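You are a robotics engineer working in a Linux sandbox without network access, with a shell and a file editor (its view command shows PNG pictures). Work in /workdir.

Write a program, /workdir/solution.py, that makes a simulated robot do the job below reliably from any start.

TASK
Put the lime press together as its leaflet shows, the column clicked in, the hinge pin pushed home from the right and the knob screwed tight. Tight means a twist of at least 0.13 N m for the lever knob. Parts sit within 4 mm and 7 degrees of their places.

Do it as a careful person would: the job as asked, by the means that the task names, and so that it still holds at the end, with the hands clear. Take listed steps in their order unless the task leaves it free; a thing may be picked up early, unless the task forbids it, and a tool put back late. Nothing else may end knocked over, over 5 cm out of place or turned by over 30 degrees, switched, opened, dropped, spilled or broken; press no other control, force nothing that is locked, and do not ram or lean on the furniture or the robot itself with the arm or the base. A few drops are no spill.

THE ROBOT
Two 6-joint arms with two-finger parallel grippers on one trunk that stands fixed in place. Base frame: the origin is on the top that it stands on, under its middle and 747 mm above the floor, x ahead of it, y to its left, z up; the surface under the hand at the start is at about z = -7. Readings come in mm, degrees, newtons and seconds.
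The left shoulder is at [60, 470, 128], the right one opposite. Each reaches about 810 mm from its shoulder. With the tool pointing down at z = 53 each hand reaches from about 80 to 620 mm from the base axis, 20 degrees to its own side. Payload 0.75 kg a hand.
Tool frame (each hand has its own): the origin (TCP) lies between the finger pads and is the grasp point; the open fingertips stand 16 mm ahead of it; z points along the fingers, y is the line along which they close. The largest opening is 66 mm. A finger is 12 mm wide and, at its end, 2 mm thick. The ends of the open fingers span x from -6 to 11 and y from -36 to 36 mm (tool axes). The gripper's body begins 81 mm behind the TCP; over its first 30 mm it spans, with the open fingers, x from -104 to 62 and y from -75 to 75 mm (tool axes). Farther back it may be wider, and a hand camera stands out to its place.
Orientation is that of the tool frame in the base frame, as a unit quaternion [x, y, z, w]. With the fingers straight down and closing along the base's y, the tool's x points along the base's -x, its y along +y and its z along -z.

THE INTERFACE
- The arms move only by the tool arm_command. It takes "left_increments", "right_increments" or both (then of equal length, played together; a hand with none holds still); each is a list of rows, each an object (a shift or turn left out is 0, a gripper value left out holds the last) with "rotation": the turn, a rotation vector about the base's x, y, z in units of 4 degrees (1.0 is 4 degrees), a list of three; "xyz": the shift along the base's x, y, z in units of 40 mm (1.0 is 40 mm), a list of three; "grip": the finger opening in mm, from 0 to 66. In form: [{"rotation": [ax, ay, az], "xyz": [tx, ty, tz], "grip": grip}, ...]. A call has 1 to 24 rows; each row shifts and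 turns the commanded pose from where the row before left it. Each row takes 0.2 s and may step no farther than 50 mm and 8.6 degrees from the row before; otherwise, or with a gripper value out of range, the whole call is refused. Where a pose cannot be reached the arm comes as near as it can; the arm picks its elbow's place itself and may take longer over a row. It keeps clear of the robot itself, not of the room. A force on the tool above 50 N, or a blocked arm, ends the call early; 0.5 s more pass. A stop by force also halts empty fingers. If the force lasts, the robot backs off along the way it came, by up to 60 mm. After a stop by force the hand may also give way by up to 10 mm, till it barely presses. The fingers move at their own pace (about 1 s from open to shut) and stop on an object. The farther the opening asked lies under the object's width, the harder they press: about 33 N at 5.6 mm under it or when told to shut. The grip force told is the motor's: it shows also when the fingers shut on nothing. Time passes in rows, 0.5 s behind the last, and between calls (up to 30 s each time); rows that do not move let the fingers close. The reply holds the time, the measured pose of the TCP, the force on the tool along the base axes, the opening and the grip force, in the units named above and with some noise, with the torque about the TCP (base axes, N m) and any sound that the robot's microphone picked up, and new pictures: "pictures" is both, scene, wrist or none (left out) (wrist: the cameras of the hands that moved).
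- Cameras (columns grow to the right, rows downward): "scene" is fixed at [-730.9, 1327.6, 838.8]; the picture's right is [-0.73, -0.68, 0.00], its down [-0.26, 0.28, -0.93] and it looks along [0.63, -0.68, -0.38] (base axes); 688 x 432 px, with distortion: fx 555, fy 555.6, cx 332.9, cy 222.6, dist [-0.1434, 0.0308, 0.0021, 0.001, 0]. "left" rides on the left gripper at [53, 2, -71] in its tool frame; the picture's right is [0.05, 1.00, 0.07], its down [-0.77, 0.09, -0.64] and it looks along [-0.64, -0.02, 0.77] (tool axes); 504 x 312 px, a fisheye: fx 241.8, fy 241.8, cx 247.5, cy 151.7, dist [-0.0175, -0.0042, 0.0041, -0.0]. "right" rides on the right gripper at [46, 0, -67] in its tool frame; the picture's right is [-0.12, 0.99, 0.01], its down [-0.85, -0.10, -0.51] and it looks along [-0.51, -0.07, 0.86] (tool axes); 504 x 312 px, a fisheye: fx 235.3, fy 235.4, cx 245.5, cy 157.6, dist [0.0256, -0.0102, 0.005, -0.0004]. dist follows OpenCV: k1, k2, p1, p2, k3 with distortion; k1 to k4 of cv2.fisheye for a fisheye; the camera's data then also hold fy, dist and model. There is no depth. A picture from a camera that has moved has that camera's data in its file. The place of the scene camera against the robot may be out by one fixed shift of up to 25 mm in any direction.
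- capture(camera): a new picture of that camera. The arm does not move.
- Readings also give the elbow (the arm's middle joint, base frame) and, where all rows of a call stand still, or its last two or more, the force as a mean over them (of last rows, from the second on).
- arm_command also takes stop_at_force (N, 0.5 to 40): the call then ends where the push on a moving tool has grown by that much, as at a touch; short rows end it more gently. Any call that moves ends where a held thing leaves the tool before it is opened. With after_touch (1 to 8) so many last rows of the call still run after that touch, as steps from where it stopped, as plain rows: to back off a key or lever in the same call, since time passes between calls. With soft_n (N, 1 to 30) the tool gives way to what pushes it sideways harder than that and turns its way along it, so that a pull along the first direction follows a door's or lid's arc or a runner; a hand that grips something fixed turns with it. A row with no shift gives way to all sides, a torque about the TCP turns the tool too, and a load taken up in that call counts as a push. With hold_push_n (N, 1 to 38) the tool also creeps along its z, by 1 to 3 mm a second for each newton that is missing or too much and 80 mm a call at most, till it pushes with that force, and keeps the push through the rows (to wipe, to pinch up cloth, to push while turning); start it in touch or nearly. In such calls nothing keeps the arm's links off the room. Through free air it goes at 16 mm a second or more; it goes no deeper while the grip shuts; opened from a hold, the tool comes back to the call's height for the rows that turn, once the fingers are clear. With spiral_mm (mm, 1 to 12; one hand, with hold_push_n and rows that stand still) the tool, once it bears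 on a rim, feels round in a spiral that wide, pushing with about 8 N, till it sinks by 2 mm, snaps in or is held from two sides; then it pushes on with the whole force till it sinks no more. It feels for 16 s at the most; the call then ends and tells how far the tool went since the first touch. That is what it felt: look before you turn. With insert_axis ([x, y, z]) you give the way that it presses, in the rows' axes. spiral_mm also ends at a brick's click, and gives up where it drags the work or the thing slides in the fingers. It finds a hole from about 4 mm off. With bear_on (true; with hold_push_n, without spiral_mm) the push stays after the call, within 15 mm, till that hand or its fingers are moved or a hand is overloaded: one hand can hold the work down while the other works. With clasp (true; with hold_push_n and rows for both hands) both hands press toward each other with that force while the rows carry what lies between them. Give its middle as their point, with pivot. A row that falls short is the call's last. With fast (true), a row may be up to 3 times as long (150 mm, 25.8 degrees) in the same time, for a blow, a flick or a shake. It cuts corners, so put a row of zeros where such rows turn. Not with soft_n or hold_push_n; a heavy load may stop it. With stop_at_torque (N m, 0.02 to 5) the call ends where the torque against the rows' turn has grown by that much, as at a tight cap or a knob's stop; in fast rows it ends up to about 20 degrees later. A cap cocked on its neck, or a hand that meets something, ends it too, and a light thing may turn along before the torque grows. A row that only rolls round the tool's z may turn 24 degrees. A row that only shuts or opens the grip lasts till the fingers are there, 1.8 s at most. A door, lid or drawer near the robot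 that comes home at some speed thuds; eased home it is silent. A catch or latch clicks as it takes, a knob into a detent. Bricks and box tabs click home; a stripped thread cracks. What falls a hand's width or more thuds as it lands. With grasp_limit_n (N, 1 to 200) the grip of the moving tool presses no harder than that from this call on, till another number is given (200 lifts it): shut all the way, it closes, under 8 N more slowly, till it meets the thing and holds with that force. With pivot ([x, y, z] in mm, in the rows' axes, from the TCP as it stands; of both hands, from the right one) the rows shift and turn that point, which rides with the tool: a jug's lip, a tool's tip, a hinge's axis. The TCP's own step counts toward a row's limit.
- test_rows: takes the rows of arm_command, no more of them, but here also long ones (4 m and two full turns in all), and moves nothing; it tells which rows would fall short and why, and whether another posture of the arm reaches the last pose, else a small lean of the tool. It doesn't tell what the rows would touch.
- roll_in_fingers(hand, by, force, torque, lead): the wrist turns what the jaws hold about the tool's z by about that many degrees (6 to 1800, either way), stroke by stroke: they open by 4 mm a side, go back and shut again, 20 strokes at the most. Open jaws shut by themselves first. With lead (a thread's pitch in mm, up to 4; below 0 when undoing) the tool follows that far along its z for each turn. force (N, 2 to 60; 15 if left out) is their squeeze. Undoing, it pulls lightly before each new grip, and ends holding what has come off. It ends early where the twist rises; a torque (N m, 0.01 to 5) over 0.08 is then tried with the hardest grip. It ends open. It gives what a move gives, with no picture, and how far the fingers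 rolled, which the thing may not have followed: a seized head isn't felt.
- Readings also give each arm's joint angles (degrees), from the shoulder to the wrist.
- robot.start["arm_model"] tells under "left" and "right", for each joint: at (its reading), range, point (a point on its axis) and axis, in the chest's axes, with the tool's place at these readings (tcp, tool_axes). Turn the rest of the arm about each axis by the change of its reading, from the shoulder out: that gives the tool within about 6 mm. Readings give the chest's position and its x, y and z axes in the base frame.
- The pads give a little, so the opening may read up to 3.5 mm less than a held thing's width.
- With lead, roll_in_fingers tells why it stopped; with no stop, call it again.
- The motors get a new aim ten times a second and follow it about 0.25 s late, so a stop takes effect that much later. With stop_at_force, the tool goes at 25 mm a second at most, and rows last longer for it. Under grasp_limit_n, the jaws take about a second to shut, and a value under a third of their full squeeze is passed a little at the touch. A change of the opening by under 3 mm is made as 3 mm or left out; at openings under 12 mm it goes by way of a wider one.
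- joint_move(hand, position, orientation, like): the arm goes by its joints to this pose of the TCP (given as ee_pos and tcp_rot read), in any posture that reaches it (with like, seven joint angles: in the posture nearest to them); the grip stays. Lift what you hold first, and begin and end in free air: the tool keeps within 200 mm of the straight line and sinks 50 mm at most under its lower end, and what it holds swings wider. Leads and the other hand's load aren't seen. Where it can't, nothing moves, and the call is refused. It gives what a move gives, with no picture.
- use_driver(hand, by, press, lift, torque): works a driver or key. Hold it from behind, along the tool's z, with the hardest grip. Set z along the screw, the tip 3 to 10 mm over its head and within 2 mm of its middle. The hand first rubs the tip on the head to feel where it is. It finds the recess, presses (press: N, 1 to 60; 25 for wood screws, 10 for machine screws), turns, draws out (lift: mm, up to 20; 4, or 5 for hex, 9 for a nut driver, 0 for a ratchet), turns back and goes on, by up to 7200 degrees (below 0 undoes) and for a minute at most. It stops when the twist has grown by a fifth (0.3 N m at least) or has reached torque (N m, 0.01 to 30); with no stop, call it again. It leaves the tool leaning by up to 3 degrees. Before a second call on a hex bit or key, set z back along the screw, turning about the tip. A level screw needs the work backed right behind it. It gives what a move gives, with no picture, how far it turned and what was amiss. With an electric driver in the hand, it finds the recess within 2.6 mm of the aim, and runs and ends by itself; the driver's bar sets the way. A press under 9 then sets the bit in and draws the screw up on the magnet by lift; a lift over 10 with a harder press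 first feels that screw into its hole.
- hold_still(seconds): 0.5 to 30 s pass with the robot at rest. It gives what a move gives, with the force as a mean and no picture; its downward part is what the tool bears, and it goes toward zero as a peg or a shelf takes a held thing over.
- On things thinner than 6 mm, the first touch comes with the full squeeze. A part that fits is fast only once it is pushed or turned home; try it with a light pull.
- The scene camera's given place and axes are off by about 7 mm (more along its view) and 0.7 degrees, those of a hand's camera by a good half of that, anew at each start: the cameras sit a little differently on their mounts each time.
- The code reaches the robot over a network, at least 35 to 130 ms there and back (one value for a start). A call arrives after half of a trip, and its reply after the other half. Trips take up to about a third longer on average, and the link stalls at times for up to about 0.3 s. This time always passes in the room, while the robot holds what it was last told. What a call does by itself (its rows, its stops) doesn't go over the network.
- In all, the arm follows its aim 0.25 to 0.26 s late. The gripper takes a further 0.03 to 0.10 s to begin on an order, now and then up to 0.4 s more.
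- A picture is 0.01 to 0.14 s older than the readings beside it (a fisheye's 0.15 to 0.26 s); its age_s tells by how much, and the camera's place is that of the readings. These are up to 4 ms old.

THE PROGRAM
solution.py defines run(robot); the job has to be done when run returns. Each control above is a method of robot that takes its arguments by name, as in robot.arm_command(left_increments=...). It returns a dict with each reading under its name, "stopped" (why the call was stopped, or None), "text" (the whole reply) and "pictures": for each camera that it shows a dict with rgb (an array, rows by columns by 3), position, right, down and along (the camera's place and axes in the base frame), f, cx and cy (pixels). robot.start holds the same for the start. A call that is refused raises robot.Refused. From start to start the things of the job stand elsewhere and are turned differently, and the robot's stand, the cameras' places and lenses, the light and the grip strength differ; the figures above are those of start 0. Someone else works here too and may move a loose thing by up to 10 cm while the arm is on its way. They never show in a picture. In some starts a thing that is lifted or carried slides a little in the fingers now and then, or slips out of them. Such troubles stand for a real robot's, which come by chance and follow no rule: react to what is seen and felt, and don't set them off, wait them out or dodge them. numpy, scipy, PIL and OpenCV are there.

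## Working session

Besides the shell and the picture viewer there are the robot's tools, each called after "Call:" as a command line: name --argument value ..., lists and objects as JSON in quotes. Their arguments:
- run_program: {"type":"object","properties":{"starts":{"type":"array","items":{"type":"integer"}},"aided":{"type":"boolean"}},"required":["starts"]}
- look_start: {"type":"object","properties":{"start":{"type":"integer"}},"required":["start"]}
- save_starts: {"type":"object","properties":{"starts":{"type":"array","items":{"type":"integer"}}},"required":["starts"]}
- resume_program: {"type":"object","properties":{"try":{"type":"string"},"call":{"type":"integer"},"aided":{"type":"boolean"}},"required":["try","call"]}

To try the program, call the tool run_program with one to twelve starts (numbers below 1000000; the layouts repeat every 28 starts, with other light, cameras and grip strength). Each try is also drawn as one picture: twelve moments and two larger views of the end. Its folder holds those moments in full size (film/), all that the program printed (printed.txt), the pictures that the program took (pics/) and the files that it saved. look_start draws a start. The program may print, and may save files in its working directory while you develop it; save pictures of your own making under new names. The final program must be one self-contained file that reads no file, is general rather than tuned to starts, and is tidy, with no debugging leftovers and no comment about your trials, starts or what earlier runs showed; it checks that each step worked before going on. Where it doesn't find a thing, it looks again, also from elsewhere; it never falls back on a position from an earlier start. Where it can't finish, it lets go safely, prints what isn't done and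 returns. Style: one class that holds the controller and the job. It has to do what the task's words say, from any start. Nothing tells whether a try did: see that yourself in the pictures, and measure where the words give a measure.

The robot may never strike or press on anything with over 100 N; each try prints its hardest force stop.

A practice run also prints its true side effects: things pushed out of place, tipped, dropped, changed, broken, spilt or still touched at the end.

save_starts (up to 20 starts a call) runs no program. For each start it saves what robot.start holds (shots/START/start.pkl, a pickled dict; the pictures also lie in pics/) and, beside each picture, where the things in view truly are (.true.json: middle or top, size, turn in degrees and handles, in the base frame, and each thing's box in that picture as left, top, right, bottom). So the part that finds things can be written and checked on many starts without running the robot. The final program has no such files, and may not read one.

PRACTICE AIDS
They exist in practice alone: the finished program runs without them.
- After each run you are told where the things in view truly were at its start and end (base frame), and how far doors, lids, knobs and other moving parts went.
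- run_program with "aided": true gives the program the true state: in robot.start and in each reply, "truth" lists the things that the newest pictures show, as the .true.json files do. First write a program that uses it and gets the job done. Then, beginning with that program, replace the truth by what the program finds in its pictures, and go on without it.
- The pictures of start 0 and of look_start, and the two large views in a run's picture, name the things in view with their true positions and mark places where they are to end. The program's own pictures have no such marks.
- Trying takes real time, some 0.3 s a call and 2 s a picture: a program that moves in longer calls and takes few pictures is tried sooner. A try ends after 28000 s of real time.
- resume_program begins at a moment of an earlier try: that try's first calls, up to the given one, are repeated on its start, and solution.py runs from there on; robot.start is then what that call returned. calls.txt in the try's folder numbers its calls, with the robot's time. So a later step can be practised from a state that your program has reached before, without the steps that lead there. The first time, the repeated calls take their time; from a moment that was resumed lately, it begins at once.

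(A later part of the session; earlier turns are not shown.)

```bash
cd /workdir && sed -n 1,330p src/p_handling.py
```

```text
    # ------------------------------------------------------------ measuring from close by

    def hands(self):
        return [body_of(hand_shape(round(self.opening(hand))), self.tool(hand)) for hand in HANDS]

    def measure(self, views, spreads, blurs):
        """Fits the named things to the views, as the first view's hand sees them, and returns the fitted copies.

        The name "press" stands for all that has been put together so far.
        """
        bodies, named = [], list(spreads)
        for name, spread in spreads.items():
            known = self.things["base" if name == "press" else name]
            shape, pose, about = known.shape, known.pose, None
            if name == "press":
                shape, named = press_shape(tuple(self.done), self.scale), named + self.done
            elif known.hand:
                about, pinch = self.tool(known.hand) @ shift(*PAD), known.pinch.tool @ shift(*PAD)
                pose = about @ from_six(to_six(inverse(about) @ pose @ pinch) * (1, 0, 1, 0, 1, 0)) @ inverse(pinch)
            bodies.append(body_of(shape, pose, np.array(spread), about, known.hand))
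        others = [body for name, body in self.things.items() if name not in named]
        self.fitted = fit(views, bodies, others + self.hands(), blurs, views[0].hand)
        return bodies

    def adopt(self, name, pose):
        if name == "press":
            for part in self.done:
                self.things[part].pose = pose @ self.in_press(part)
        else:
            body = self.things[name]
            body.pose = pose
            if body.hand:
                body.grip = inverse(self.tool(body.hand)) @ pose

    def refit(self, views, spreads, blurs=(6, 3, 1.5)):
        found = self.measure(views, spreads, blurs)
        for name, body in zip(spreads, found):
            self.adopt(name, body.pose)
        return found[0]

    def watch_post(self, hand, point, sight, reserved=(), distances=(40, 70, 110, 160)):
        """A posture in which the hand sees the point along about this heading, clear of the reserved clouds."""
        other, options = OTHER[hand], []
        cloud = np.concatenate([self.obstacles(hand), *(points.T for points in reserved)], axis=1)
        screens = [body for body in (self.hands()[HANDS.index(other)], self.load(other)) if body]
        screens = np.concatenate([apply(body.pose, body.shape.faces) for body in screens])
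        for way, tilt, distance in itertools.product(range(0, 360, 15), (0, 15, 30, 45), distances):
            focus = TIP + distance * turn("y", -20)[:3, 2]
            q = joints_for(hand, shift(*point) @ turn("z", way) @ turn("y", -tilt) @ DOWN @ shift(*-focus), 8)
            cost = strain(q) + 8 * np.sin(np.radians(way - sight)) ** 2 + distance / 40 + abs(tilt - 35) / 15
            options.append((cost, way, q))
        for cost, way, q in sorted(options, key=lambda option: option[0]):
            if cost < np.inf and arm_room(hand, q, OPEN, cloud, self.table) > 28:
                if not hidden(screens, (forward(hand, q) @ self.mount[hand])[:3, 3], point[None] - 20 * UP)[0]:
                    return Record(hand=hand, posture=q, sight=way)
        return Record(hand=hand, posture=PARKED[hand], sight=sight)

    def view_from(self, post):
        self.travel(post.hand, post.posture)
        return self.look(post.hand)

    def confirm(self, views, name, spread, guesses=()):
        """Fits a thing to the views, if need be from other guesses too.  Returns whether it is plainly there."""
        before = self.things["base" if name == "press" else name].pose
        best = self.refit(views, {name: spread})
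        bar = best.support + 0.06
        for guess in (before, *guesses):
            if best.support < PLAINLY:
                self.adopt(name, guess)
                other = self.refit(views, {name: spread}, (12, 6, 3, 1.5))
                if other.support > bar:
                    best, bar = other, other.support
        self.adopt(name, best.pose if best.support > CLEAR else before)
        return best.support > CLEAR

    def find_in_hand(self, name):
        """Measures how the held part lies in the fingers, in which it may have slid or swung."""
        body = self.things[name]
        views, pad = [self.look(body.hand)], self.tool(body.hand) @ shift(*PAD)
        slips = [shift(z=7), *(turn("y", angle) for angle in (12, -12, 26, -26))]
        return self.confirm(views, name, IN_HAND, [pad @ slip @ inverse(pad) @ body.pose for slip in slips])

    def find_again(self, name):
        """Looks for a part round its last place, and then all over the table."""
        body = self.things[name]
        middle = at_height(flat(apply(body.pose, body.shape.core)), self.table)
        for swing in (None, 4, -6):
            if swing is None:
                area = flat(middle) + 150 * np.array([-1 - 1j, 1 + 1j])
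                views = [self.view_from(self.watch_post(hand, middle, sight, distances=(170, 230)))
                         for hand in HANDS for sight in (30, 90, 150)]
            else:
                area, views = WORK_AREA, self.survey(swing)
            found = [*self.sightings(name, views, area)[:1], *self.sightings(name, views, area, tipped=True)[:1]]
            found = [other for other in found if other.support > SURE]
            if found:
                body.pose = max(found, key=lambda other: other.merit + 0.1 * (other.pose[2, 2] > 0.9)).pose
                return
        raise RuntimeError(f"the {name} is nowhere to be seen")

    # ------------------------------------------------------------ taking and leaving

    def grasp(self, name, way):
        """Looks at a part from just above it, goes down and shuts the fingers on it."""
        hand, body = way.hand, self.things[name]
        body.pose = way.start
        self.failed_grips.append(body.pose @ way.grip.tool)
        self.travel(OTHER[hand], PARKED[OTHER[hand]])
        self.travel(hand, joints_for(hand, body.pose @ way.grip.tool @ shift(z=-BACK_OFF)), OPEN)
        if not self.confirm([self.look(hand)], name, AT_REST):
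            raise RuntimeError(f"the {name} isn't where it was")
        tool = body.pose @ way.grip.tool
        self.set_grip(hand, way.grip.opening)
        if self.advance(hand, tool, tool[:3, 2], step=16, patience=10) < 4:
            self.note_lead(hand)
            self.set_grip(hand, 0, grasp_limit_n=200)
        if not -4 < self.opening(hand) - way.grip.width < 2.5:
            self.let_go(hand)
            raise RuntimeError(f"the fingers have missed the {name}")
        body.hand, body.pinch, self.failed_grips = hand, way.grip, []
        self.adopt(name, body.pose)

    def take(self, name, way):
        self.grasp(name, way)
        if not self.threaded(name):
            self.glide(way.hand, shift(z=LIFT + 15 * (name == "column")) @ self.tool(way.hand))
        if not self.find_in_hand(name) and way.grip.width < 5:
            self.let_go(way.hand)
            raise RuntimeError(f"the {name} hasn't come along")

    def open_fingers(self, hand):
        self.relax(hand)
        if self.load(hand):
            self.load(hand).hand = None
        self.set_grip(hand, self.opening(hand) + 8)

    def let_go(self, hand):
        self.open_fingers(hand)
        self.glide(hand, self.tool(hand) @ shift(z=-BACK_OFF))
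        self.set_grip(hand, OPEN)

    def put_down(self, name, goal):
        """Stands the held part on the table."""
        body = self.things[name]
        hand, tool = body.hand, goal @ inverse(body.grip)
        self.travel(hand, joints_for(hand, shift(z=LIFT) @ tool))
        self.find_in_hand(name)
        tool = goal @ inverse(body.grip)
        self.advance(hand, shift(z=4) @ tool, -UP, body.pose[:3, 3], 18)
        self.advance(hand, shift(z=-7) @ tool, -UP, body.pose[:3, 3], 2, 4)
        self.let_go(hand)
        if not self.confirm([self.look(hand)], name, AT_REST, [goal]):
            raise RuntimeError(f"the {name} hasn't stayed where it was put")

    def slide_base(self, path):
        """Slides the base, which is too heavy to lift, along the path, with a new grip wherever that is needed."""
        cloud, body = self.obstacles(without=["base"]), self.things["base"]

        def stretch(way):
            postures = (joints_for(way.hand, pose @ way.grip.tool @ shift(z=back), 5)
                        for pose in path for back in (0, -BACK_OFF))
            return len(list(itertools.takewhile(
                lambda q: strain(q) < 4 and arm_room(way.hand, q, OPEN, cloud, self.table) > 16, postures))) // 2

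        for _ in range(6):
            options = [(stretch(way), way) for way in self.ways("base", body.pose, cloud)[:24]]
            count, way = max(options, key=lambda option: option[0], default=(0, None))
            if count < 2 or norm(step_between(body.pose, path[-1]) * (1, 1, 0, 0, 0, 2)) < 11:
                return
            self.grasp("base", way)
            stations = np.array([step_between(body.pose, pose) for pose in path[:count]]) * (1, 1, 0, 0, 0, 1)
            stations[:, 5], start = np.unwrap(stations[:, 5], period=360), body.pose
            stations = np.repeat(stations, [2] * (count - 1) + [4], axis=0)
            for station in ndimage.uniform_filter1d(stations, 4, axis=0, mode="nearest"):
                self.drag(way.hand, stepped(start, station) @ inverse(body.grip))
            self.let_go(way.hand)
            body.pose = self.on_table(body.pose)
            self.confirm([self.look(way.hand)], "press", ON_TABLE)
            path = [body.pose, *path[min(count, len(path) - 1):]]

    def drag(self, hand, goal):
        """Pulls toward the goal in short steps, so that what sticks doesn't jump far when it comes loose."""
        for _ in range(12):
            here = self.tool(hand)
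            miss = step_between(here, goal) * (1, 1, 0.5, 0.3, 0.3, 1)
            size = max(norm(miss[:3]), 1.3 * norm(miss[3:]))
            if size < 5:
                return
            if self.nudge(hand, stepped(here, miss * min(0.9, 6 / size))):
                break
        raise RuntimeError("the base doesn't slide")

    # ------------------------------------------------------------ fitting parts together

    def way_in(self, name):
        return self.seat(name)[:3, 0] if name == "pin" else -self.seat(name)[:3, 2]

    def depth(self, name):
        return self.scale * GUIDES[name][1]

    def nose(self, name, pose=None):
        return apply(self.things[name].pose if pose is None else pose, self.scale * np.array(NOSES.get(name, (0, 0, 0))))

    def tool_for(self, name, out):
        """The tool's pose that holds a part this far out of its seat."""
        body = self.things[name]
        return shift(*-out * self.way_in(name)) @ self.seat(name) @ body.spin @ inverse(body.grip)

    def feed(self, name, out, step, patience, aside=(0, 0, 0), **options):
        """Feeds the held part toward its seat till it is that far out of it.  Returns how far short it ended."""
        return self.advance(self.things[name].hand, shift(*aside) @ self.tool_for(name, out), self.way_in(name),
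                            self.nose(name), step, patience, **options)

    def off_seat(self, name):
        """How far a part is out of its seat along the way in, how far beside that line, and by what angle."""
        pose, seat, way = self.things[name].pose, self.seat(name), self.way_in(name)
        miss = self.nose(name, seat) - self.nose(name)
        angle = min(norm(to_six(inverse(seat @ spin) @ pose)[3:]) for spin in symmetries(name, self.scale, 3))
        return miss @ way, norm(np.cross(miss, way)), angle

    def threaded(self, name):
        """Whether a part is so far in or on its guide that it stays there."""
        if name not in GUIDES:
            return False
        out, aside, angle = self.off_seat(name)
        return -6 < out < self.depth(name) - 9 and aside < 5 and angle < 12

    def sweep(self, name):
        """Points on the arm and its load on their way to the seat."""
        body = self.things[name]
        tools = [self.tool_for(name, out) for out in (self.depth(name), SHORT.get(name, 0))]
        postures = [joints_for(body.hand, tool) for tool in (*tools, tools[1] @ shift(z=-BACK_OFF))]
        return ([arm_cloud(body.hand, q) for q in postures if q is not None]
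                + [apply(tool @ body.grip, body.shape.cloud) for tool in tools])

    def line_up(self, name):
        """Holds a part just before its guide, and measures the two against each other from three sides."""
        hand, depth = self.things[name].hand, self.depth(name)
        self.travel(hand, joints_for(hand, self.tool_for(name, depth + 22)))
        self.find_in_hand(name)
        mouth = self.nose(name, self.seat(name)) - depth * self.way_in(name)
        post = self.watch_post(OTHER[hand], mouth, heading(self.things["base"].pose[:2, 0]), self.sweep(name)[:1])
        if not self.confirm([self.view_from(post), self.look(hand)][::-1], "press", ON_TABLE):
            raise RuntimeError("the press isn't where it was")
        self.glide(hand, self.tool_for(name, depth + 16))
        self.feed(name, depth + 10, 4, 10)
        views = [self.look(hand), self.view_from(post),
                 self.view_from(self.watch_post(OTHER[hand], mouth, post.sight + 90, self.sweep(name)))]
        self.compare(name, views)
        self.note_lead(hand)

    def compare(self, name, views=None):
        """Measures a held part against its guide."""
        hand = self.things[name].hand
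        views = views or [self.look(hand), self.look(OTHER[hand])]
        self.refit(views, {name: IN_HAND, "press": ON_TABLE}, (6, 3, 2))
        self.refit(views, {name: IN_HAND, GUIDES[name][0]: IN_PLAY}, (2, 1, 0.7))

    def enter(self, name):
        """Feeds the held part past the ledges of its guide.  Where it catches, it feels round or tries anew."""
        hand, way, along = self.things[name].hand, self.way_in(name), self.things["base"].pose[:3, 0]
        guide, axes = self.things[GUIDES[name][0]], np.array([along, np.cross(way, along)])
        ledge, *close = LEDGES[name]
        past = self.depth(name) - self.scale * ledge - 2
        for attempt, peck in enumerate(PECKS):
            self.feed(name, past - 2.5, 1.5, 3.5, peck @ axes)
            if self.off_seat(name)[0] > past and attempt and name != "knob":
                self.feel_round(hand, way)
                self.compare(name)
            if self.off_seat(name)[0] <= past:
                felt = axes @ step_between(self.tool_for(name, 0), self.tool(hand))[:3] * close
                guide.pose = shift(*felt @ axes) @ guide.pose
                return
            self.withdraw(name, self.off_seat(name)[0] + 5, 2.5)
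            self.compare(name)
        raise RuntimeError(f"the {name} catches on the {GUIDES[name][0]}")

    def withdraw(self, name, out, step):
        hand = self.things[name].hand
        self.relax(hand)
        self.advance(hand, self.tool_for(name, out), -self.way_in(name), step=step, patience=14, steer=0.2)

    def lower(self, name):
        """Takes the held part down its guide till it bears on its seat."""
        steer = 0.2 if self.depth(name) > 27 else 1.0
        self.feed(name, 14, 7, 10, steer=steer)
        for _ in range(3):
            if self.feed(name, -4, 2, 4, steer=steer) < 6.5:
                return

    def inspect(self, name, hand):
        """Makes sure that a part that the hand has left sits in its seat."""
        views, left = [self.look(hand), self.look(OTHER[hand])], self.things[name].pose
        self.confirm(views, "press", ON_TABLE)
        self.adopt(name, self.seat(name))
        if not self.confirm(views, name, IN_SEAT, [left, shift(z=7) @ self.seat(name)]):
            raise RuntimeError(f"the {name} doesn't show in its place")
        if not self.seated(name):
            raise RuntimeError(f"the {name} is off its seat")

    def seated(self, name):
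        out, aside, angle = self.off_seat(name)
        return np.hypot(out, aside) < 3.5 and angle < 5

    # ------------------------------------------------------------ the column, the pin and the knob

    def click_column(self):
        for force in (30, 38, 44):
            self.feed("column", -30, 2, 45, force=force, steer=0.2)
            self.wait(1)
            if self.snapped():
                return
            self.relax(self.things["column"].hand)
        raise RuntimeError("the column doesn't click in")

    def start_pin(self):
        """Brings the pin's tip into the lever's hole, under the eyes of both cameras."""
        hand, depth = self.things["pin"].hand, self.depth("pin")
        for _ in range(5):
            for out, step in ((depth + 3, 2), (depth - 4.5, 1.5)):
                self.feed("pin", out, step, 6)
                self.refit([self.look(hand), self.look(OTHER[hand])], {"pin": IN_HAND, "lever": AT_REST}, (4, 2, 1))
            out, aside, _ = self.off_seat("pin")
            if out < depth - 1.8 and aside < 2.5:
                return
            self.withdraw("pin", depth + 7, 2.5)
        raise RuntimeError("the pin doesn't find its hole")

    def back_lever(self, hand):
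        """Sets the shut fingers against the lever across from the pin."""
```

```bash
cd /workdir && sed -n 331,700p src/p_handling.py
```

```text
        lever, way, options = self.things["lever"].pose, self.way_in("pin"), []
        cloud = np.concatenate([self.obstacles(hand, ["lever", "column", "pin"]), self.sweep("pin")[1].T], axis=1)
        spot = lever @ shift(0, -self.scale * CHEEK_Y, self.scale * HINGE_Z)
        for side, tilt, roll in itertools.product(range(15, 166, 25), (30, 45, 60, 72), range(0, 360, 45)):
            slant = turn("z", side) @ turn("y", -tilt) @ DOWN @ turn("z", roll)
            tool = spot @ slant @ shift(*-TIP)
            q = joints_for(hand, tool, 8)
            if slant[1, 2] > 0.45 and strain(q) < 12:
                squeeze = max(22 - arm_room(hand, q, 0, cloud, self.table), 0) / 6
                options.append((strain(q) + squeeze ** 2 - 3 * slant[1, 2] - slant[2, 0], tool))
        if not options:
            raise RuntimeError("no hand can back the press")
        tool = min(options, key=lambda option: option[0])[1]
        self.set_grip(hand, 0)
        self.travel(hand, joints_for(hand, shift(*18 * way) @ tool))
        self.advance(hand, shift(*2 * way) @ tool, -way, step=4, patience=10)
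        self.note_lead(hand)

    def drive_pin(self):
        """Pushes the pin well into the hinge.  The press would slide, so the other hand pushes back as hard."""
        hand, way = self.things["pin"].hand, self.way_in("pin")
        other = OTHER[hand]
        self.back_lever(other)

        def places():
            return np.array([self.tool(arm)[:3, 3] @ way for arm in (hand, other)])

        def harder(arm, force):
            return [self.aim[arm] + np.degrees(force * way @ jacobian(arm, self.joints(arm))[:3]) / 1000 / JOINT_STIFFNESS]

        start, went = places(), np.zeros(2)
        for _ in range(24):
            stopped = self.command(hand, harder(hand, 1.3 - 0.1 * went[1]), others=harder(other, -1.3 - 0.1 * went[1]))
            went = places() - start
            if stopped or went[0] - went[1] > 15:
                break
        ease = {arm: list(np.linspace(self.aim[arm], read_joints(self.reply, arm) + self.lead[arm], 9)) for arm in HANDS}
        self.command(hand, ease[hand], others=ease[other])
        self.glide(other, shift(*25 * way) @ self.tool(other))
        self.refit([self.look(hand), self.look(other)], {"pin": IN_HAND, "lever": AT_REST})
        self.travel(other, PARKED[other])
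        if not self.threaded("pin"):
            raise RuntimeError("the pin doesn't go in")

    def pinch_pin(self):
        """Squeezes the pin home between two fingertips, which stay above the hole that it comes out of."""
        lever, head, rise = self.things["lever"], self.scale * PIN_HEAD, self.scale * 4.8
        home = head + 2 * self.scale * CHEEK_Y
        slants = [turn("z", side) @ turn("y", tilt) @ DOWN @ shift(*-TIP) for tilt in (0, 15, -15) for side in (0, 180)]
        for _ in range(4):
            spot = shift(0, head / 2 + self.off_seat("pin")[0] / 3, self.scale * HINGE_Z + rise)
            tools = [lever.pose @ spot @ slant for slant in slants]
            cloud = self.obstacles(without=["pin"])
            (_, index), hand = min(((easiest(hand, tools, UP, OPEN, cloud, self.table), hand) for hand in HANDS),
                                   key=lambda option: option[0][0])
            if index is None:
                break
            self.travel(OTHER[hand], PARKED[OTHER[hand]])
            self.travel(hand, joints_for(hand, tools[index] @ shift(z=-25)), OPEN)
            self.refit([self.look(hand)], {"lever": AT_REST, "pin": AT_REST})
            tool = lever.pose @ spot @ slants[index]
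            self.advance(hand, tool, tool[:3, 2], step=5)
            self.set_grip(hand, 0, grasp_limit_n=200)
            self.wait(3)
            excess = self.opening(hand) - home
            self.let_go(hand)
            if abs(excess) < 1.5:
                self.adopt("pin", self.seat("pin"))
                return hand
            rise += 1.5 * np.sign(excess)
        raise RuntimeError("the pin isn't home")

    def roll(self, hand, angle, pace):
        """Rolls the wrist to this angle, and returns the twist that the fingers then give."""
        aim = self.aim[hand]
        self.command(hand, list(np.linspace(aim, np.r_[aim[:5], angle], int(2 + abs(angle - aim[5]) / pace))[1:]))
        return -self.tool(hand)[:3, 2] @ self.reply[hand + "_torque"]

    def stroke(self, hand, angles, squeeze, enough):
        """Takes the knob anew and turns it through the wrist's angles.  Returns the twists, up to one that is enough."""
        knob, twists = self.things["knob"], []
        self.set_grip(hand, knob.pinch.width + 16)
        self.roll(hand, angles[0], 23)
        for _ in range(2):
            self.refit([self.look(hand)], {"knob": (3, 3, 1.5, 0.1, 0.1, 0.1)})
            here = self.tool(hand)
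            goal = knob.pose @ turn("z", heading(-here[:3, 0] @ knob.pose[:3, :3])) @ knob.pinch.tool
            if norm(step_between(here, goal)[:3]) < 2:
                break
            self.nudge(hand, goal)
        self.set_grip(hand, 0, grasp_limit_n=squeeze)
        self.nudge(hand, shift(z=-1) @ self.tool(hand))
        for angle in angles[1:]:
            twists.append(self.roll(hand, angle, 11))
            if twists[-1] > enough:
                break
        self.roll(hand, self.aim[hand][5] - max(twists[-1], 0) / JOINT_STIFFNESS[5], 11)
        return twists

    def screw_knob(self, hand):
        """Runs the knob down with a grip so light that it slips before the press turns, and tightens it."""
        self.travel(OTHER[hand], PARKED[OTHER[hand]])
        self.set_grip(hand, 0, grasp_limit_n=10)
        self.roll(hand, 165, 11)
        self.open_fingers(hand)
        self.adopt("knob", shift(z=self.off_seat("knob")[0]) @ self.seat("knob"))
        for _ in range(14):
            if self.stroke(hand, np.linspace(-165, 165, 7), 10, 0.1)[-1] > 0.1:
                twists = self.stroke(hand, np.arange(0, 25, 2), 18, 3 * TIGHT)
                if max(twists) > 3 * TIGHT or sorted(twists)[-3] > 1.5 * TIGHT:
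                    return
        raise RuntimeError("the knob doesn't get tight")
```

```bash
cd /workdir && cat src/d_fit.py src/f_search.py src/h_grips.py
```

```text
# ---------------------------------------------------------------- fitting shapes to pictures

# How far the true edge of a part may lie from that of its shape.
SHAPE_SLOP = 0.25


def channels(rgb):
    """The smoothed picture with its greenness as a fourth channel."""
    image = cv2.GaussianBlur(rgb.astype(np.float32), (0, 0), 0.7)
    return np.dstack([image, 150 * (image[..., 1] - image[..., 0]) / (image[..., 1] + image[..., 0] + 30)])


def body_of(shape, pose, spread=None, about=None, hand=None):
    """A shape at a pose.  With a spread (three shifts and turns in the frame about) a fit may move it."""
    about = shift(*apply(pose, shape.middle)) if about is None else about
    return Record(shape=shape, pose=pose, spread=spread, about=about, hand=hand, support=0.0, seen=0.0)


def visible_edges(view, body, bodies):
    """The body's edge points that show in a view, with their pixels and normals there."""
    eye = view.pose[:3, 3]
    local, normal, weight, tone, keep = contours(body.shape, apply(inverse(body.pose), eye))
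    world = apply(body.pose, local)
    spots = project(view, world)
    shown = sample(view.clear, spots[None], cv2.INTER_NEAREST)[0] > 0 if len(spots) else np.zeros(0, bool)
    for other in bodies:
        if other is not body:
            middle = apply(other.pose, other.shape.middle) - eye
            near = np.flatnonzero(shown & (norm(np.cross(unit(world - eye), middle)) < other.shape.radius))
            if len(near):
                back = inverse(other.pose)
                lifted = world[near] + 1.5 * unit(eye - world[near])
                shown[near] = ~hidden(other.shape.faces, apply(back, eye), apply(back, lifted))
    across = project(view, apply(body.pose, local + 0.1 * normal)) - spots
    zoom = view.lens.focal[0] / norm(world[shown] - eye)
    return Record(view=view, body=body, local=local[shown], spots=spots[shown], across=unit(across[shown]),
                  weight=np.minimum(weight[shown] * zoom / 4, 1.5), tone=tone[shown], slop=SHAPE_SLOP * zoom,
                  keep=keep[shown])


def find_steps(edges, reach):
    """Adds the steps in colour that cross each edge point's normal: their offsets and how plain they are."""
    offsets = np.arange(-reach - 1, reach + 1.1, 0.5)
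    across, aside = edges.across[:, None], (edges.across @ [[0, 1], [-1, 0]])[:, None]
    line = edges.spots[:, None] + offsets[:, None] * across
    rows = [sample(edges.view.image, line + k * aside, cv2.INTER_CUBIC) for k in (-1.5, 0, 1.5)]
    mean = sum(rows) / 3
    step = mean[:, :-2] - mean[:, 2:]
    slope = norm(step)
    suits = 0.4 + 0.6 * np.clip(2 * dot(unit(step[:, 1:-1]), edges.tone[:, None]), -0.5, 1)
    suits[~edges.tone.any(axis=1)] = 1
    skew = norm(rows[2] - rows[0])[:, 2:-2] / 3
    before, peak, after = slope[:, :-2], slope[:, 1:-1], slope[:, 2:]
    plain = (peak > before) * (peak >= after) * peak ** 2 / (peak ** 2 + edges.view.grain ** 2)
    plain *= (peak ** 2 / (peak ** 2 + 2 * skew ** 2 + 1e-6)) ** 2
    plain *= suits ** 2 * peak / (ndimage.maximum_filter1d(suits * peak, 13, axis=1) + 1e-6)
    place = offsets[2:-2] + 0.25 * np.clip((after - before) / (2 * peak - before - after + 1e-6), -1, 1)
    best = np.argsort(-plain, axis=1)[:, :6]
    edges.place, edges.plain = (np.take_along_axis(x, best, axis=1) for x in (place, plain))


def pull_of(edges, blur):
    """World points, their pixel gradients, how far the picture's steps pull them, and how surely."""
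    world = apply(edges.body.pose, edges.local)
    spots = project(edges.view, world[None] + 0.1 * np.eye(4, 3)[:, None])
    slope = dot(spots[:3] - spots[3], edges.across).T / 0.1
    miss = edges.place - dot(spots[3] - edges.spots, edges.across)[:, None]
    share = edges.plain * np.exp(-0.5 * miss ** 2 / (blur ** 2 + edges.slop[:, None] ** 2))
    total = share.sum(axis=1)
    return world, slope, dot(share ** 2, miss) / (dot(share, share) + 1e-12), total / (total + 0.15)


def twist_rows(world, slope, frame):
    axes = frame[:3, :3]
    return np.c_[slope @ axes, np.radians(np.cross(world - frame[:3, 3], slope) @ axes)]


def gather_edges(views, bodies, blockers, reach):
    found = [visible_edges(view, body, [*bodies, *blockers]) for view in views for body in bodies]
    found = [edges for edges in found if len(edges.spots) > 3]
    for edges in found:
        find_steps(edges, reach)
    return found


def fit(views, bodies, blockers=(), blurs=(4, 2, 1), leader=None):
    """Moves the bodies that have a spread onto the edges in the views, and rates how well all are borne out.

    Each view may be a little off, except against what its own hand holds.  With a leader, things are placed
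    as that hand sees them.
    """
    wobble = {hand: np.repeat((0.4, 0.08), 3) * (1 if leader is None else 0.1 if hand == leader else 3)
              for hand in HANDS}
    views = [Record(**{**vars(view), "about": view.pose, "spread": wobble[view.hand]}) for view in views]
    free = [body for body in bodies if body.spread is not None] + views
    starts = [item.pose for item in free]
    slot = {id(item): slice(6 * k, 6 * k + 6) for k, item in enumerate(free)}
    prior = np.concatenate([item.spread for item in free]) ** -2.0
    state, found, normal = np.zeros(len(prior)), [], np.diag(prior)
    for blur in blurs:
        found = gather_edges(views, bodies, blockers, 2 + 2.5 * blur)
        for softness in blur * np.array([1, 1, 0.85, 0.7, 0.6]):
            normal, drive = np.diag(prior), -prior * state
            for edges in found:
                world, slope, miss, sure = pull_of(edges, softness)
                rows = np.zeros((len(world), len(state)))
                if edges.body.spread is not None:
                    rows[:, slot[id(edges.body)]] = twist_rows(world, slope, edges.body.about)
                if edges.body.hand != edges.view.hand:
                    rows[:, slot[id(edges.view)]] = -twist_rows(world, slope, edges.view.about)
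                weighted = rows.T * (edges.weight * sure / ((0.7 + 0.3 * softness) ** 2 + edges.slop ** 2))
                normal, drive = normal + weighted @ rows, drive + weighted @ miss
            state += np.linalg.solve(normal, drive)
            for item, start in zip(free, starts):
                item.pose = item.about @ from_six(state[slot[id(item)]]) @ inverse(item.about) @ start
    doubt = np.sqrt(np.diag(np.linalg.inv(normal)))
    for body in bodies:
        own = [edges for edges in found if edges.body is body]
        body.seen = sum(edges.weight.sum() for edges in own)
        body.support = sum(edges.weight @ pull_of(edges, 0.6)[3] for edges in own) / (body.seen + 3)
        if body.spread is not None:
            body.change, body.doubt = state[slot[id(body)]], doubt[slot[id(body)]]
    return views



# ---------------------------------------------------------------- searching the table

# Here places and turns on the table are complex numbers.
CHART_STEP = 2.0
WORK_AREA = (-30 - 600j, 720 + 420j)
VIVID = "vivid"


def flat(vectors):
    return vectors[..., 0] + 1j * vectors[..., 1]


def lattice(low, high, step):
    return np.arange(low.real, high.real, step) + 1j * np.arange(low.imag, high.imag, step)[:, None]


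def at_height(places, z):
    return np.stack(np.broadcast_arrays(places.real, places.imag, z), axis=-1)


def tone_share(views, points, tone):
    """In what share of the views each point shows green, black or any vivid colour."""
    hits, count = np.zeros(len(points)), np.full(len(points), 0.3)
    for view in views:
        if tone == GREEN:
            mask = (view.image[..., 3] > 7) & (view.image[..., 1] > 1.08 * view.image[..., 2])
        elif tone == BLACK:
            red = view.image[..., 0]
            mask = (red < 0.6 * np.median(red[view.clear > 0])) | (red < 0.6 * cv2.blur(red, (61, 61)))
            mask &= view.image[..., 3] < 12
        else:
            hue = np.log((view.image[..., 0:3:2] + 20) / (view.image[..., 1:2] + 20))
            wood = np.median(hue[view.clear > 0], axis=0)
            mask = norm(hue - np.clip(hue @ wood / (wood @ wood), 0, 1.3)[..., None] * wood) > 0.2
        spots = np.clip(project(view, points).round().astype(int), 0, np.subtract(mask.shape[::-1], 1))
        shown = view.clear[spots[:, 1], spots[:, 0]]
        hits += shown * cv2.dilate(mask.astype(np.uint8), np.ones((5, 5)))[spots[:, 1], spots[:, 0]]
        count += shown
    return hits / count


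def under(body, places, margin):
    """Which places lie under a body, or within the margin of that."""
    rim = cv2.convexHull(apply(body.pose, body.shape.cloud)[:, :2].astype(np.float32))[:, 0] @ (1, 1j)
    sides = np.roll(rim, -1) - rim
    inside = np.abs(places - rim.mean()) < 2 * body.shape.radius + margin
    inside[inside] = (((places[inside, None] - rim) / sides).imag * np.abs(sides)).min(axis=1, initial=999) > -margin
    return inside


def blanked(views, bodies):
    """The views without what these bodies cover in them."""
    copies = [Record(**{**vars(view), "clear": view.clear.copy()}) for view in views]
    for view, body in itertools.product(copies, bodies):
        points = apply(inverse(view.pose) @ body.pose, body.shape.cloud)
        spots = pixels(view.lens, points[unit(points)[:, 2] > 0.3]).round().astype(np.int32)
        if len(spots):
            cv2.fillConvexPoly(view.clear, cv2.convexHull(spots), 0)
            cv2.polylines(view.clear, [cv2.convexHull(spots)], True, 0, 7)
    return copies


def chart_of(view, places, z, tone, blur):
    """The view's edges as they fall on a level plane: their doubled direction, the tone's slope, and the mask."""
    spots = cv2.resize(project(view, at_height(cv2.resize(places.view(float).reshape(*places.shape, 2), None, fx=0.25,
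                                                          fy=0.25) @ (1, 1j), z)), places.shape[::-1])
    image, clear = sample(view.image, spots), sample(view.clear, spots, cv2.INTER_NEAREST)
    dx, dy = (cv2.Sobel(image, -1, k, 1 - k, scale=1 / 8) for k in (1, 0))
    xx, yy, xy = (np.einsum("ijk,ijk->ij", a, b) for a, b in ((dx, dx), (dy, dy), (dx, dy)))
    gain, tone = clear / (xx + yy + np.float32(view.grain ** 2)), unit(np.array(tone)).astype(np.float32)
    field = np.dstack([(xx - yy) * gain, 2 * xy * gain, dx @ tone * np.sqrt(gain), dy @ tone * np.sqrt(gain)])
    return cv2.GaussianBlur(field, (0, 0), blur / CHART_STEP), clear


def templates_of(shape, rest, tone, count):
    """Edge points of the resting shape from 24 sides and 4 heights, and what a chart should hold at them."""
    points, wanted = [], []
    for side, rise in np.ndindex(24, 4):
        eye = apply(turn("z", 15 * side) @ turn("y", -35 - 15 * rise), (max(350, 2 * shape.radius), 0, 0))
        local, normal, weight, tones, _ = contours(shape, apply(inverse(rest), eye))
        chosen = np.searchsorted(np.cumsum(weight), weight.sum() * (np.arange(count) + 0.5) / count)
        way = np.exp(-1j * np.angle(flat(normal[chosen] @ rest[:3, :3].T)))
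        points.append(apply(rest, local[chosen]))
        wanted.append(np.c_[way ** 2, -way * (tones[chosen] @ unit(np.array(tone)))])
    return np.array(points, np.float32), np.array(wanted, np.complex64)


def search(views, shape, rest, tone, places, levels, yaws, step, count=40):
    """The poses in which the resting shape best matches the views, with their scores.

    Each of the places, which lie a step apart, is tried at its level and with each of the yaws.
    """
    points, wanted = templates_of(shape, rest, tone, count)
    offsets, heights, floor = flat(points), points[..., 2], levels.min()
    turns = np.tile(np.exp(1j * np.radians(yaws)), len(places)).astype(np.complex64)
    places, levels = np.repeat(places, len(yaws)).astype(np.complex64), np.repeat(levels, len(yaws)).astype(np.float32)
    border = (np.abs(offsets).max() + min(1.5 * heights.max(), 300) + 10) * (1 + 1j)
    corner = complex(places.real.min(), places.imag.min()) - border
    area = lattice(corner, complex(places.real.max(), places.imag.max()) + border, CHART_STEP)
    total, shown = np.zeros(len(places)), np.full(len(places), 0.1 * len(views))
    for view in views:
        field, clear = chart_of(view, area, floor, tone, 0.4 * step)
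        foot, height = complex(flat(view.pose[:3, 3])), float(view.pose[2, 3])
        reach = cv2.dilate(clear, np.ones((int(shape.radius / CHART_STEP),) * 2))
        cell = (places - corner) / CHART_STEP
        rise = np.degrees(np.arctan2(height - levels, np.abs(foot - places)))
        near = np.flatnonzero((reach[cell.imag.astype(int), cell.real.astype(int)] > 0) & (rise > 25))
        for some in np.array_split(near, 1 + len(near) // 4000) if len(near) else ():
            side = np.round(np.angle((foot - places[some]) / turns[some], deg=True) / 15).astype(int) % 24
            kind = 4 * side + np.clip(np.round((rise[some] - 35) / 15), 0, 3).astype(int)
            stretch = float(height - floor) / np.maximum(height - levels[some, None] - heights[kind], 20)
            spots = (places[some, None] - foot + turns[some, None] * offsets[kind]) * stretch + complex(foot - corner)
            spots = (spots / CHART_STEP).view(np.float32).reshape(len(some), count, 2)
            match = np.einsum("ijk,ijk->ki", cv2.remap(field, spots, None, cv2.INTER_LINEAR).view(np.complex64),
                              wanted[kind])
            weight = np.sin(np.radians(rise[some])) ** 2 / count
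            total[some] += weight * (match[0] / turns[some] ** 2 + match[1] / turns[some]).real
            shown[some] += weight * cv2.remap(clear, spots, None, cv2.INTER_NEAREST).sum(axis=1)
    score, found = total / shown, []
    while len(found) < 4 and score.max() > 0.6 * (found[0][0] if found else 0):
        best = score.argmax()
        pose = shift(*at_height(places[best], levels[best])) @ turn("z", np.angle(turns[best], deg=True)) @ rest
        found.append((score[best], pose))
        score[(np.abs(places - places[best]) < 25) & ((turns / turns[best]).real > 0)] = 0
    return found


# ---------------------------------------------------------------- ways to hold the parts

PAD, TIP = np.array([2.5, 0, 10]), np.array([2.5, 0, 16])
BACK_OFF = 45.0
# A grip with this demerit serves only to shift a part on the table.
SHIFT_ONLY = 6.0
# The spot between the pads, the width there, the headings and the best tilt of the tool, and the grip's demerit.
PINCHES = {
    "base": [((0, 0, 56), 40.9, (90, 270), 0, 0), ((0, 0, 56), 35, (0, 180), 0, 0)],
    "column": [((0, 0, 90), 14, (0,), 45, 0), ((0, 0, 125), 14, (0,), 35, 1), ((0, 0, 105), 20, (90,), 40, 2)],
    "cup": [((0, 0, 34), 51, (0,), 20, 0)],
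    "holder": [((0, 0, 18), 29.5, (0, 180), 45, 0), ((0, 0, 21), 35.2, (90, 270), 45, 1.5),
               ((32, 0, 9), 17.8, (0, 180), 20, SHIFT_ONLY),
               *((apply(shift(BOWL_X) @ turn("z", way), (0, 29.4, 9)), 9, (way, way + 180), 20, SHIFT_ONLY)
                 for way in range(-180, 1, 45))],
    "funnel": [((0, 0, 34), 58.8, (0,), 10, 0), *(((0, y, 37), 1.9, (0,), 5, 1) for y in (-28.45, 28.45))],
    "cone": [((0, 0, 10), 36.4, (0,), 15, 0)],
    "spring": [((0, 0, 31), 30.8, (0,), 30, 0)],
    "head": [((0, 0, 19), 29.5, (0, 180), 25, 0), ((34, 0, 30), 18, (0, 180), 20, 3),
             ((BOWL_X, 0, 10), 55.2, (45, 135, 225, 315), 20, SHIFT_ONLY)],
    "lever": [((x, 0, 31), 14.8, (0, 180), 30, abs(x - 50) / 30) for x in (36, 55, 76, 100, 125)],
    "pin": [((-7, 0, 9.3), 17.6, (0,), 0, 0), ((-7, 0, 9.3), 17.6, (180,), 0, 2),
            *(((x, 0, 10), 5.8, (0, 180), 0, SHIFT_ONLY) for x in (10, 22)),
            ((9.15, 0, 10), 45.7, (90, 270), 0, 2 * SHIFT_ONLY)],
    "knob": [((-2.5, 0, 16.5), 31.2, (0,), 0, 0)],
}


@functools.cache
def grips_for(name, scale):
    """The poses of the tool in a part's frame in which it can hold the part, the best first."""
    cloud, grips = part_shape(name, scale).cloud.T, []
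    for spot, width, headings, best, demerit in PINCHES[name]:
        opening = min(scale * width + 9, 66)
        cells = cells_of(arm_cells(round(opening)).corners[:10].reshape(-1, 2, 4, 3))
        for way, tilt in itertools.product(headings, range(-180, 180, 10)):
            tool = shift(*scale * np.array(spot)) @ turn("z", way) @ turn("y", -best - tilt) @ DOWN @ shift(*-PAD)
            room = gaps(cells, tool[None], cloud, -np.inf)
            if room[:6].min() > 1.5 and room[6:].min() > 7:
                slant = SHIFT_ONLY if tilt and name == "knob" else min((tilt / 18) ** 2, SHIFT_ONLY)
                grips.append(Record(tool=tool, width=scale * width, opening=opening,
                                    cost=demerit + slant + abs(tilt) / 100))
    return sorted(grips, key=lambda grip: grip.cost)


def strain(q):
    """How awkward a posture is."""
    if q is None or q[4] < 14 or q[2] < 26:
        return np.inf
    elbow, forearm, wrist, roll = np.abs(q[2:]).tolist()
    excess = (60 - elbow) / 20, (35 - wrist) / 15, (wrist - 110) / 10, (forearm - 60) / 35, (roll - 140) / 20
    return sum(part * part for part in excess if part > 0) + (forearm / 120) ** 2 + (roll / 300) ** 2


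def easiest(hand, tools, lift, opening, cloud, floor, limit=np.inf):
    """Which of the tool's poses is easiest to reach, also backed off and lifted: its cost and its index."""
    options = []
    for index, tool in enumerate(tools):
        if tool[2, 2] < -0.3 and strain(joints_for(hand, tool, 5)) < limit:
            stations = (tool, tool @ shift(z=-BACK_OFF), shift(*lift) @ tool, shift(*lift / 2) @ tool)
            postures = [joints_for(hand, station, 5) for station in stations]
            options.append((max(map(strain, postures)), index, postures))
    best = None
    for cost, index, postures in sorted(options):
        total = cost
        for q in postures:
            if total < limit:
                room = arm_room(hand, q, opening, cloud, floor - 1)
                total = max(total, cost + (max(18 - room, 0) / 6) ** 2 if room > 9 else np.inf)
        if total < limit:
            limit, best = total, index
    return (np.inf, None) if best is None else (limit, best)
```

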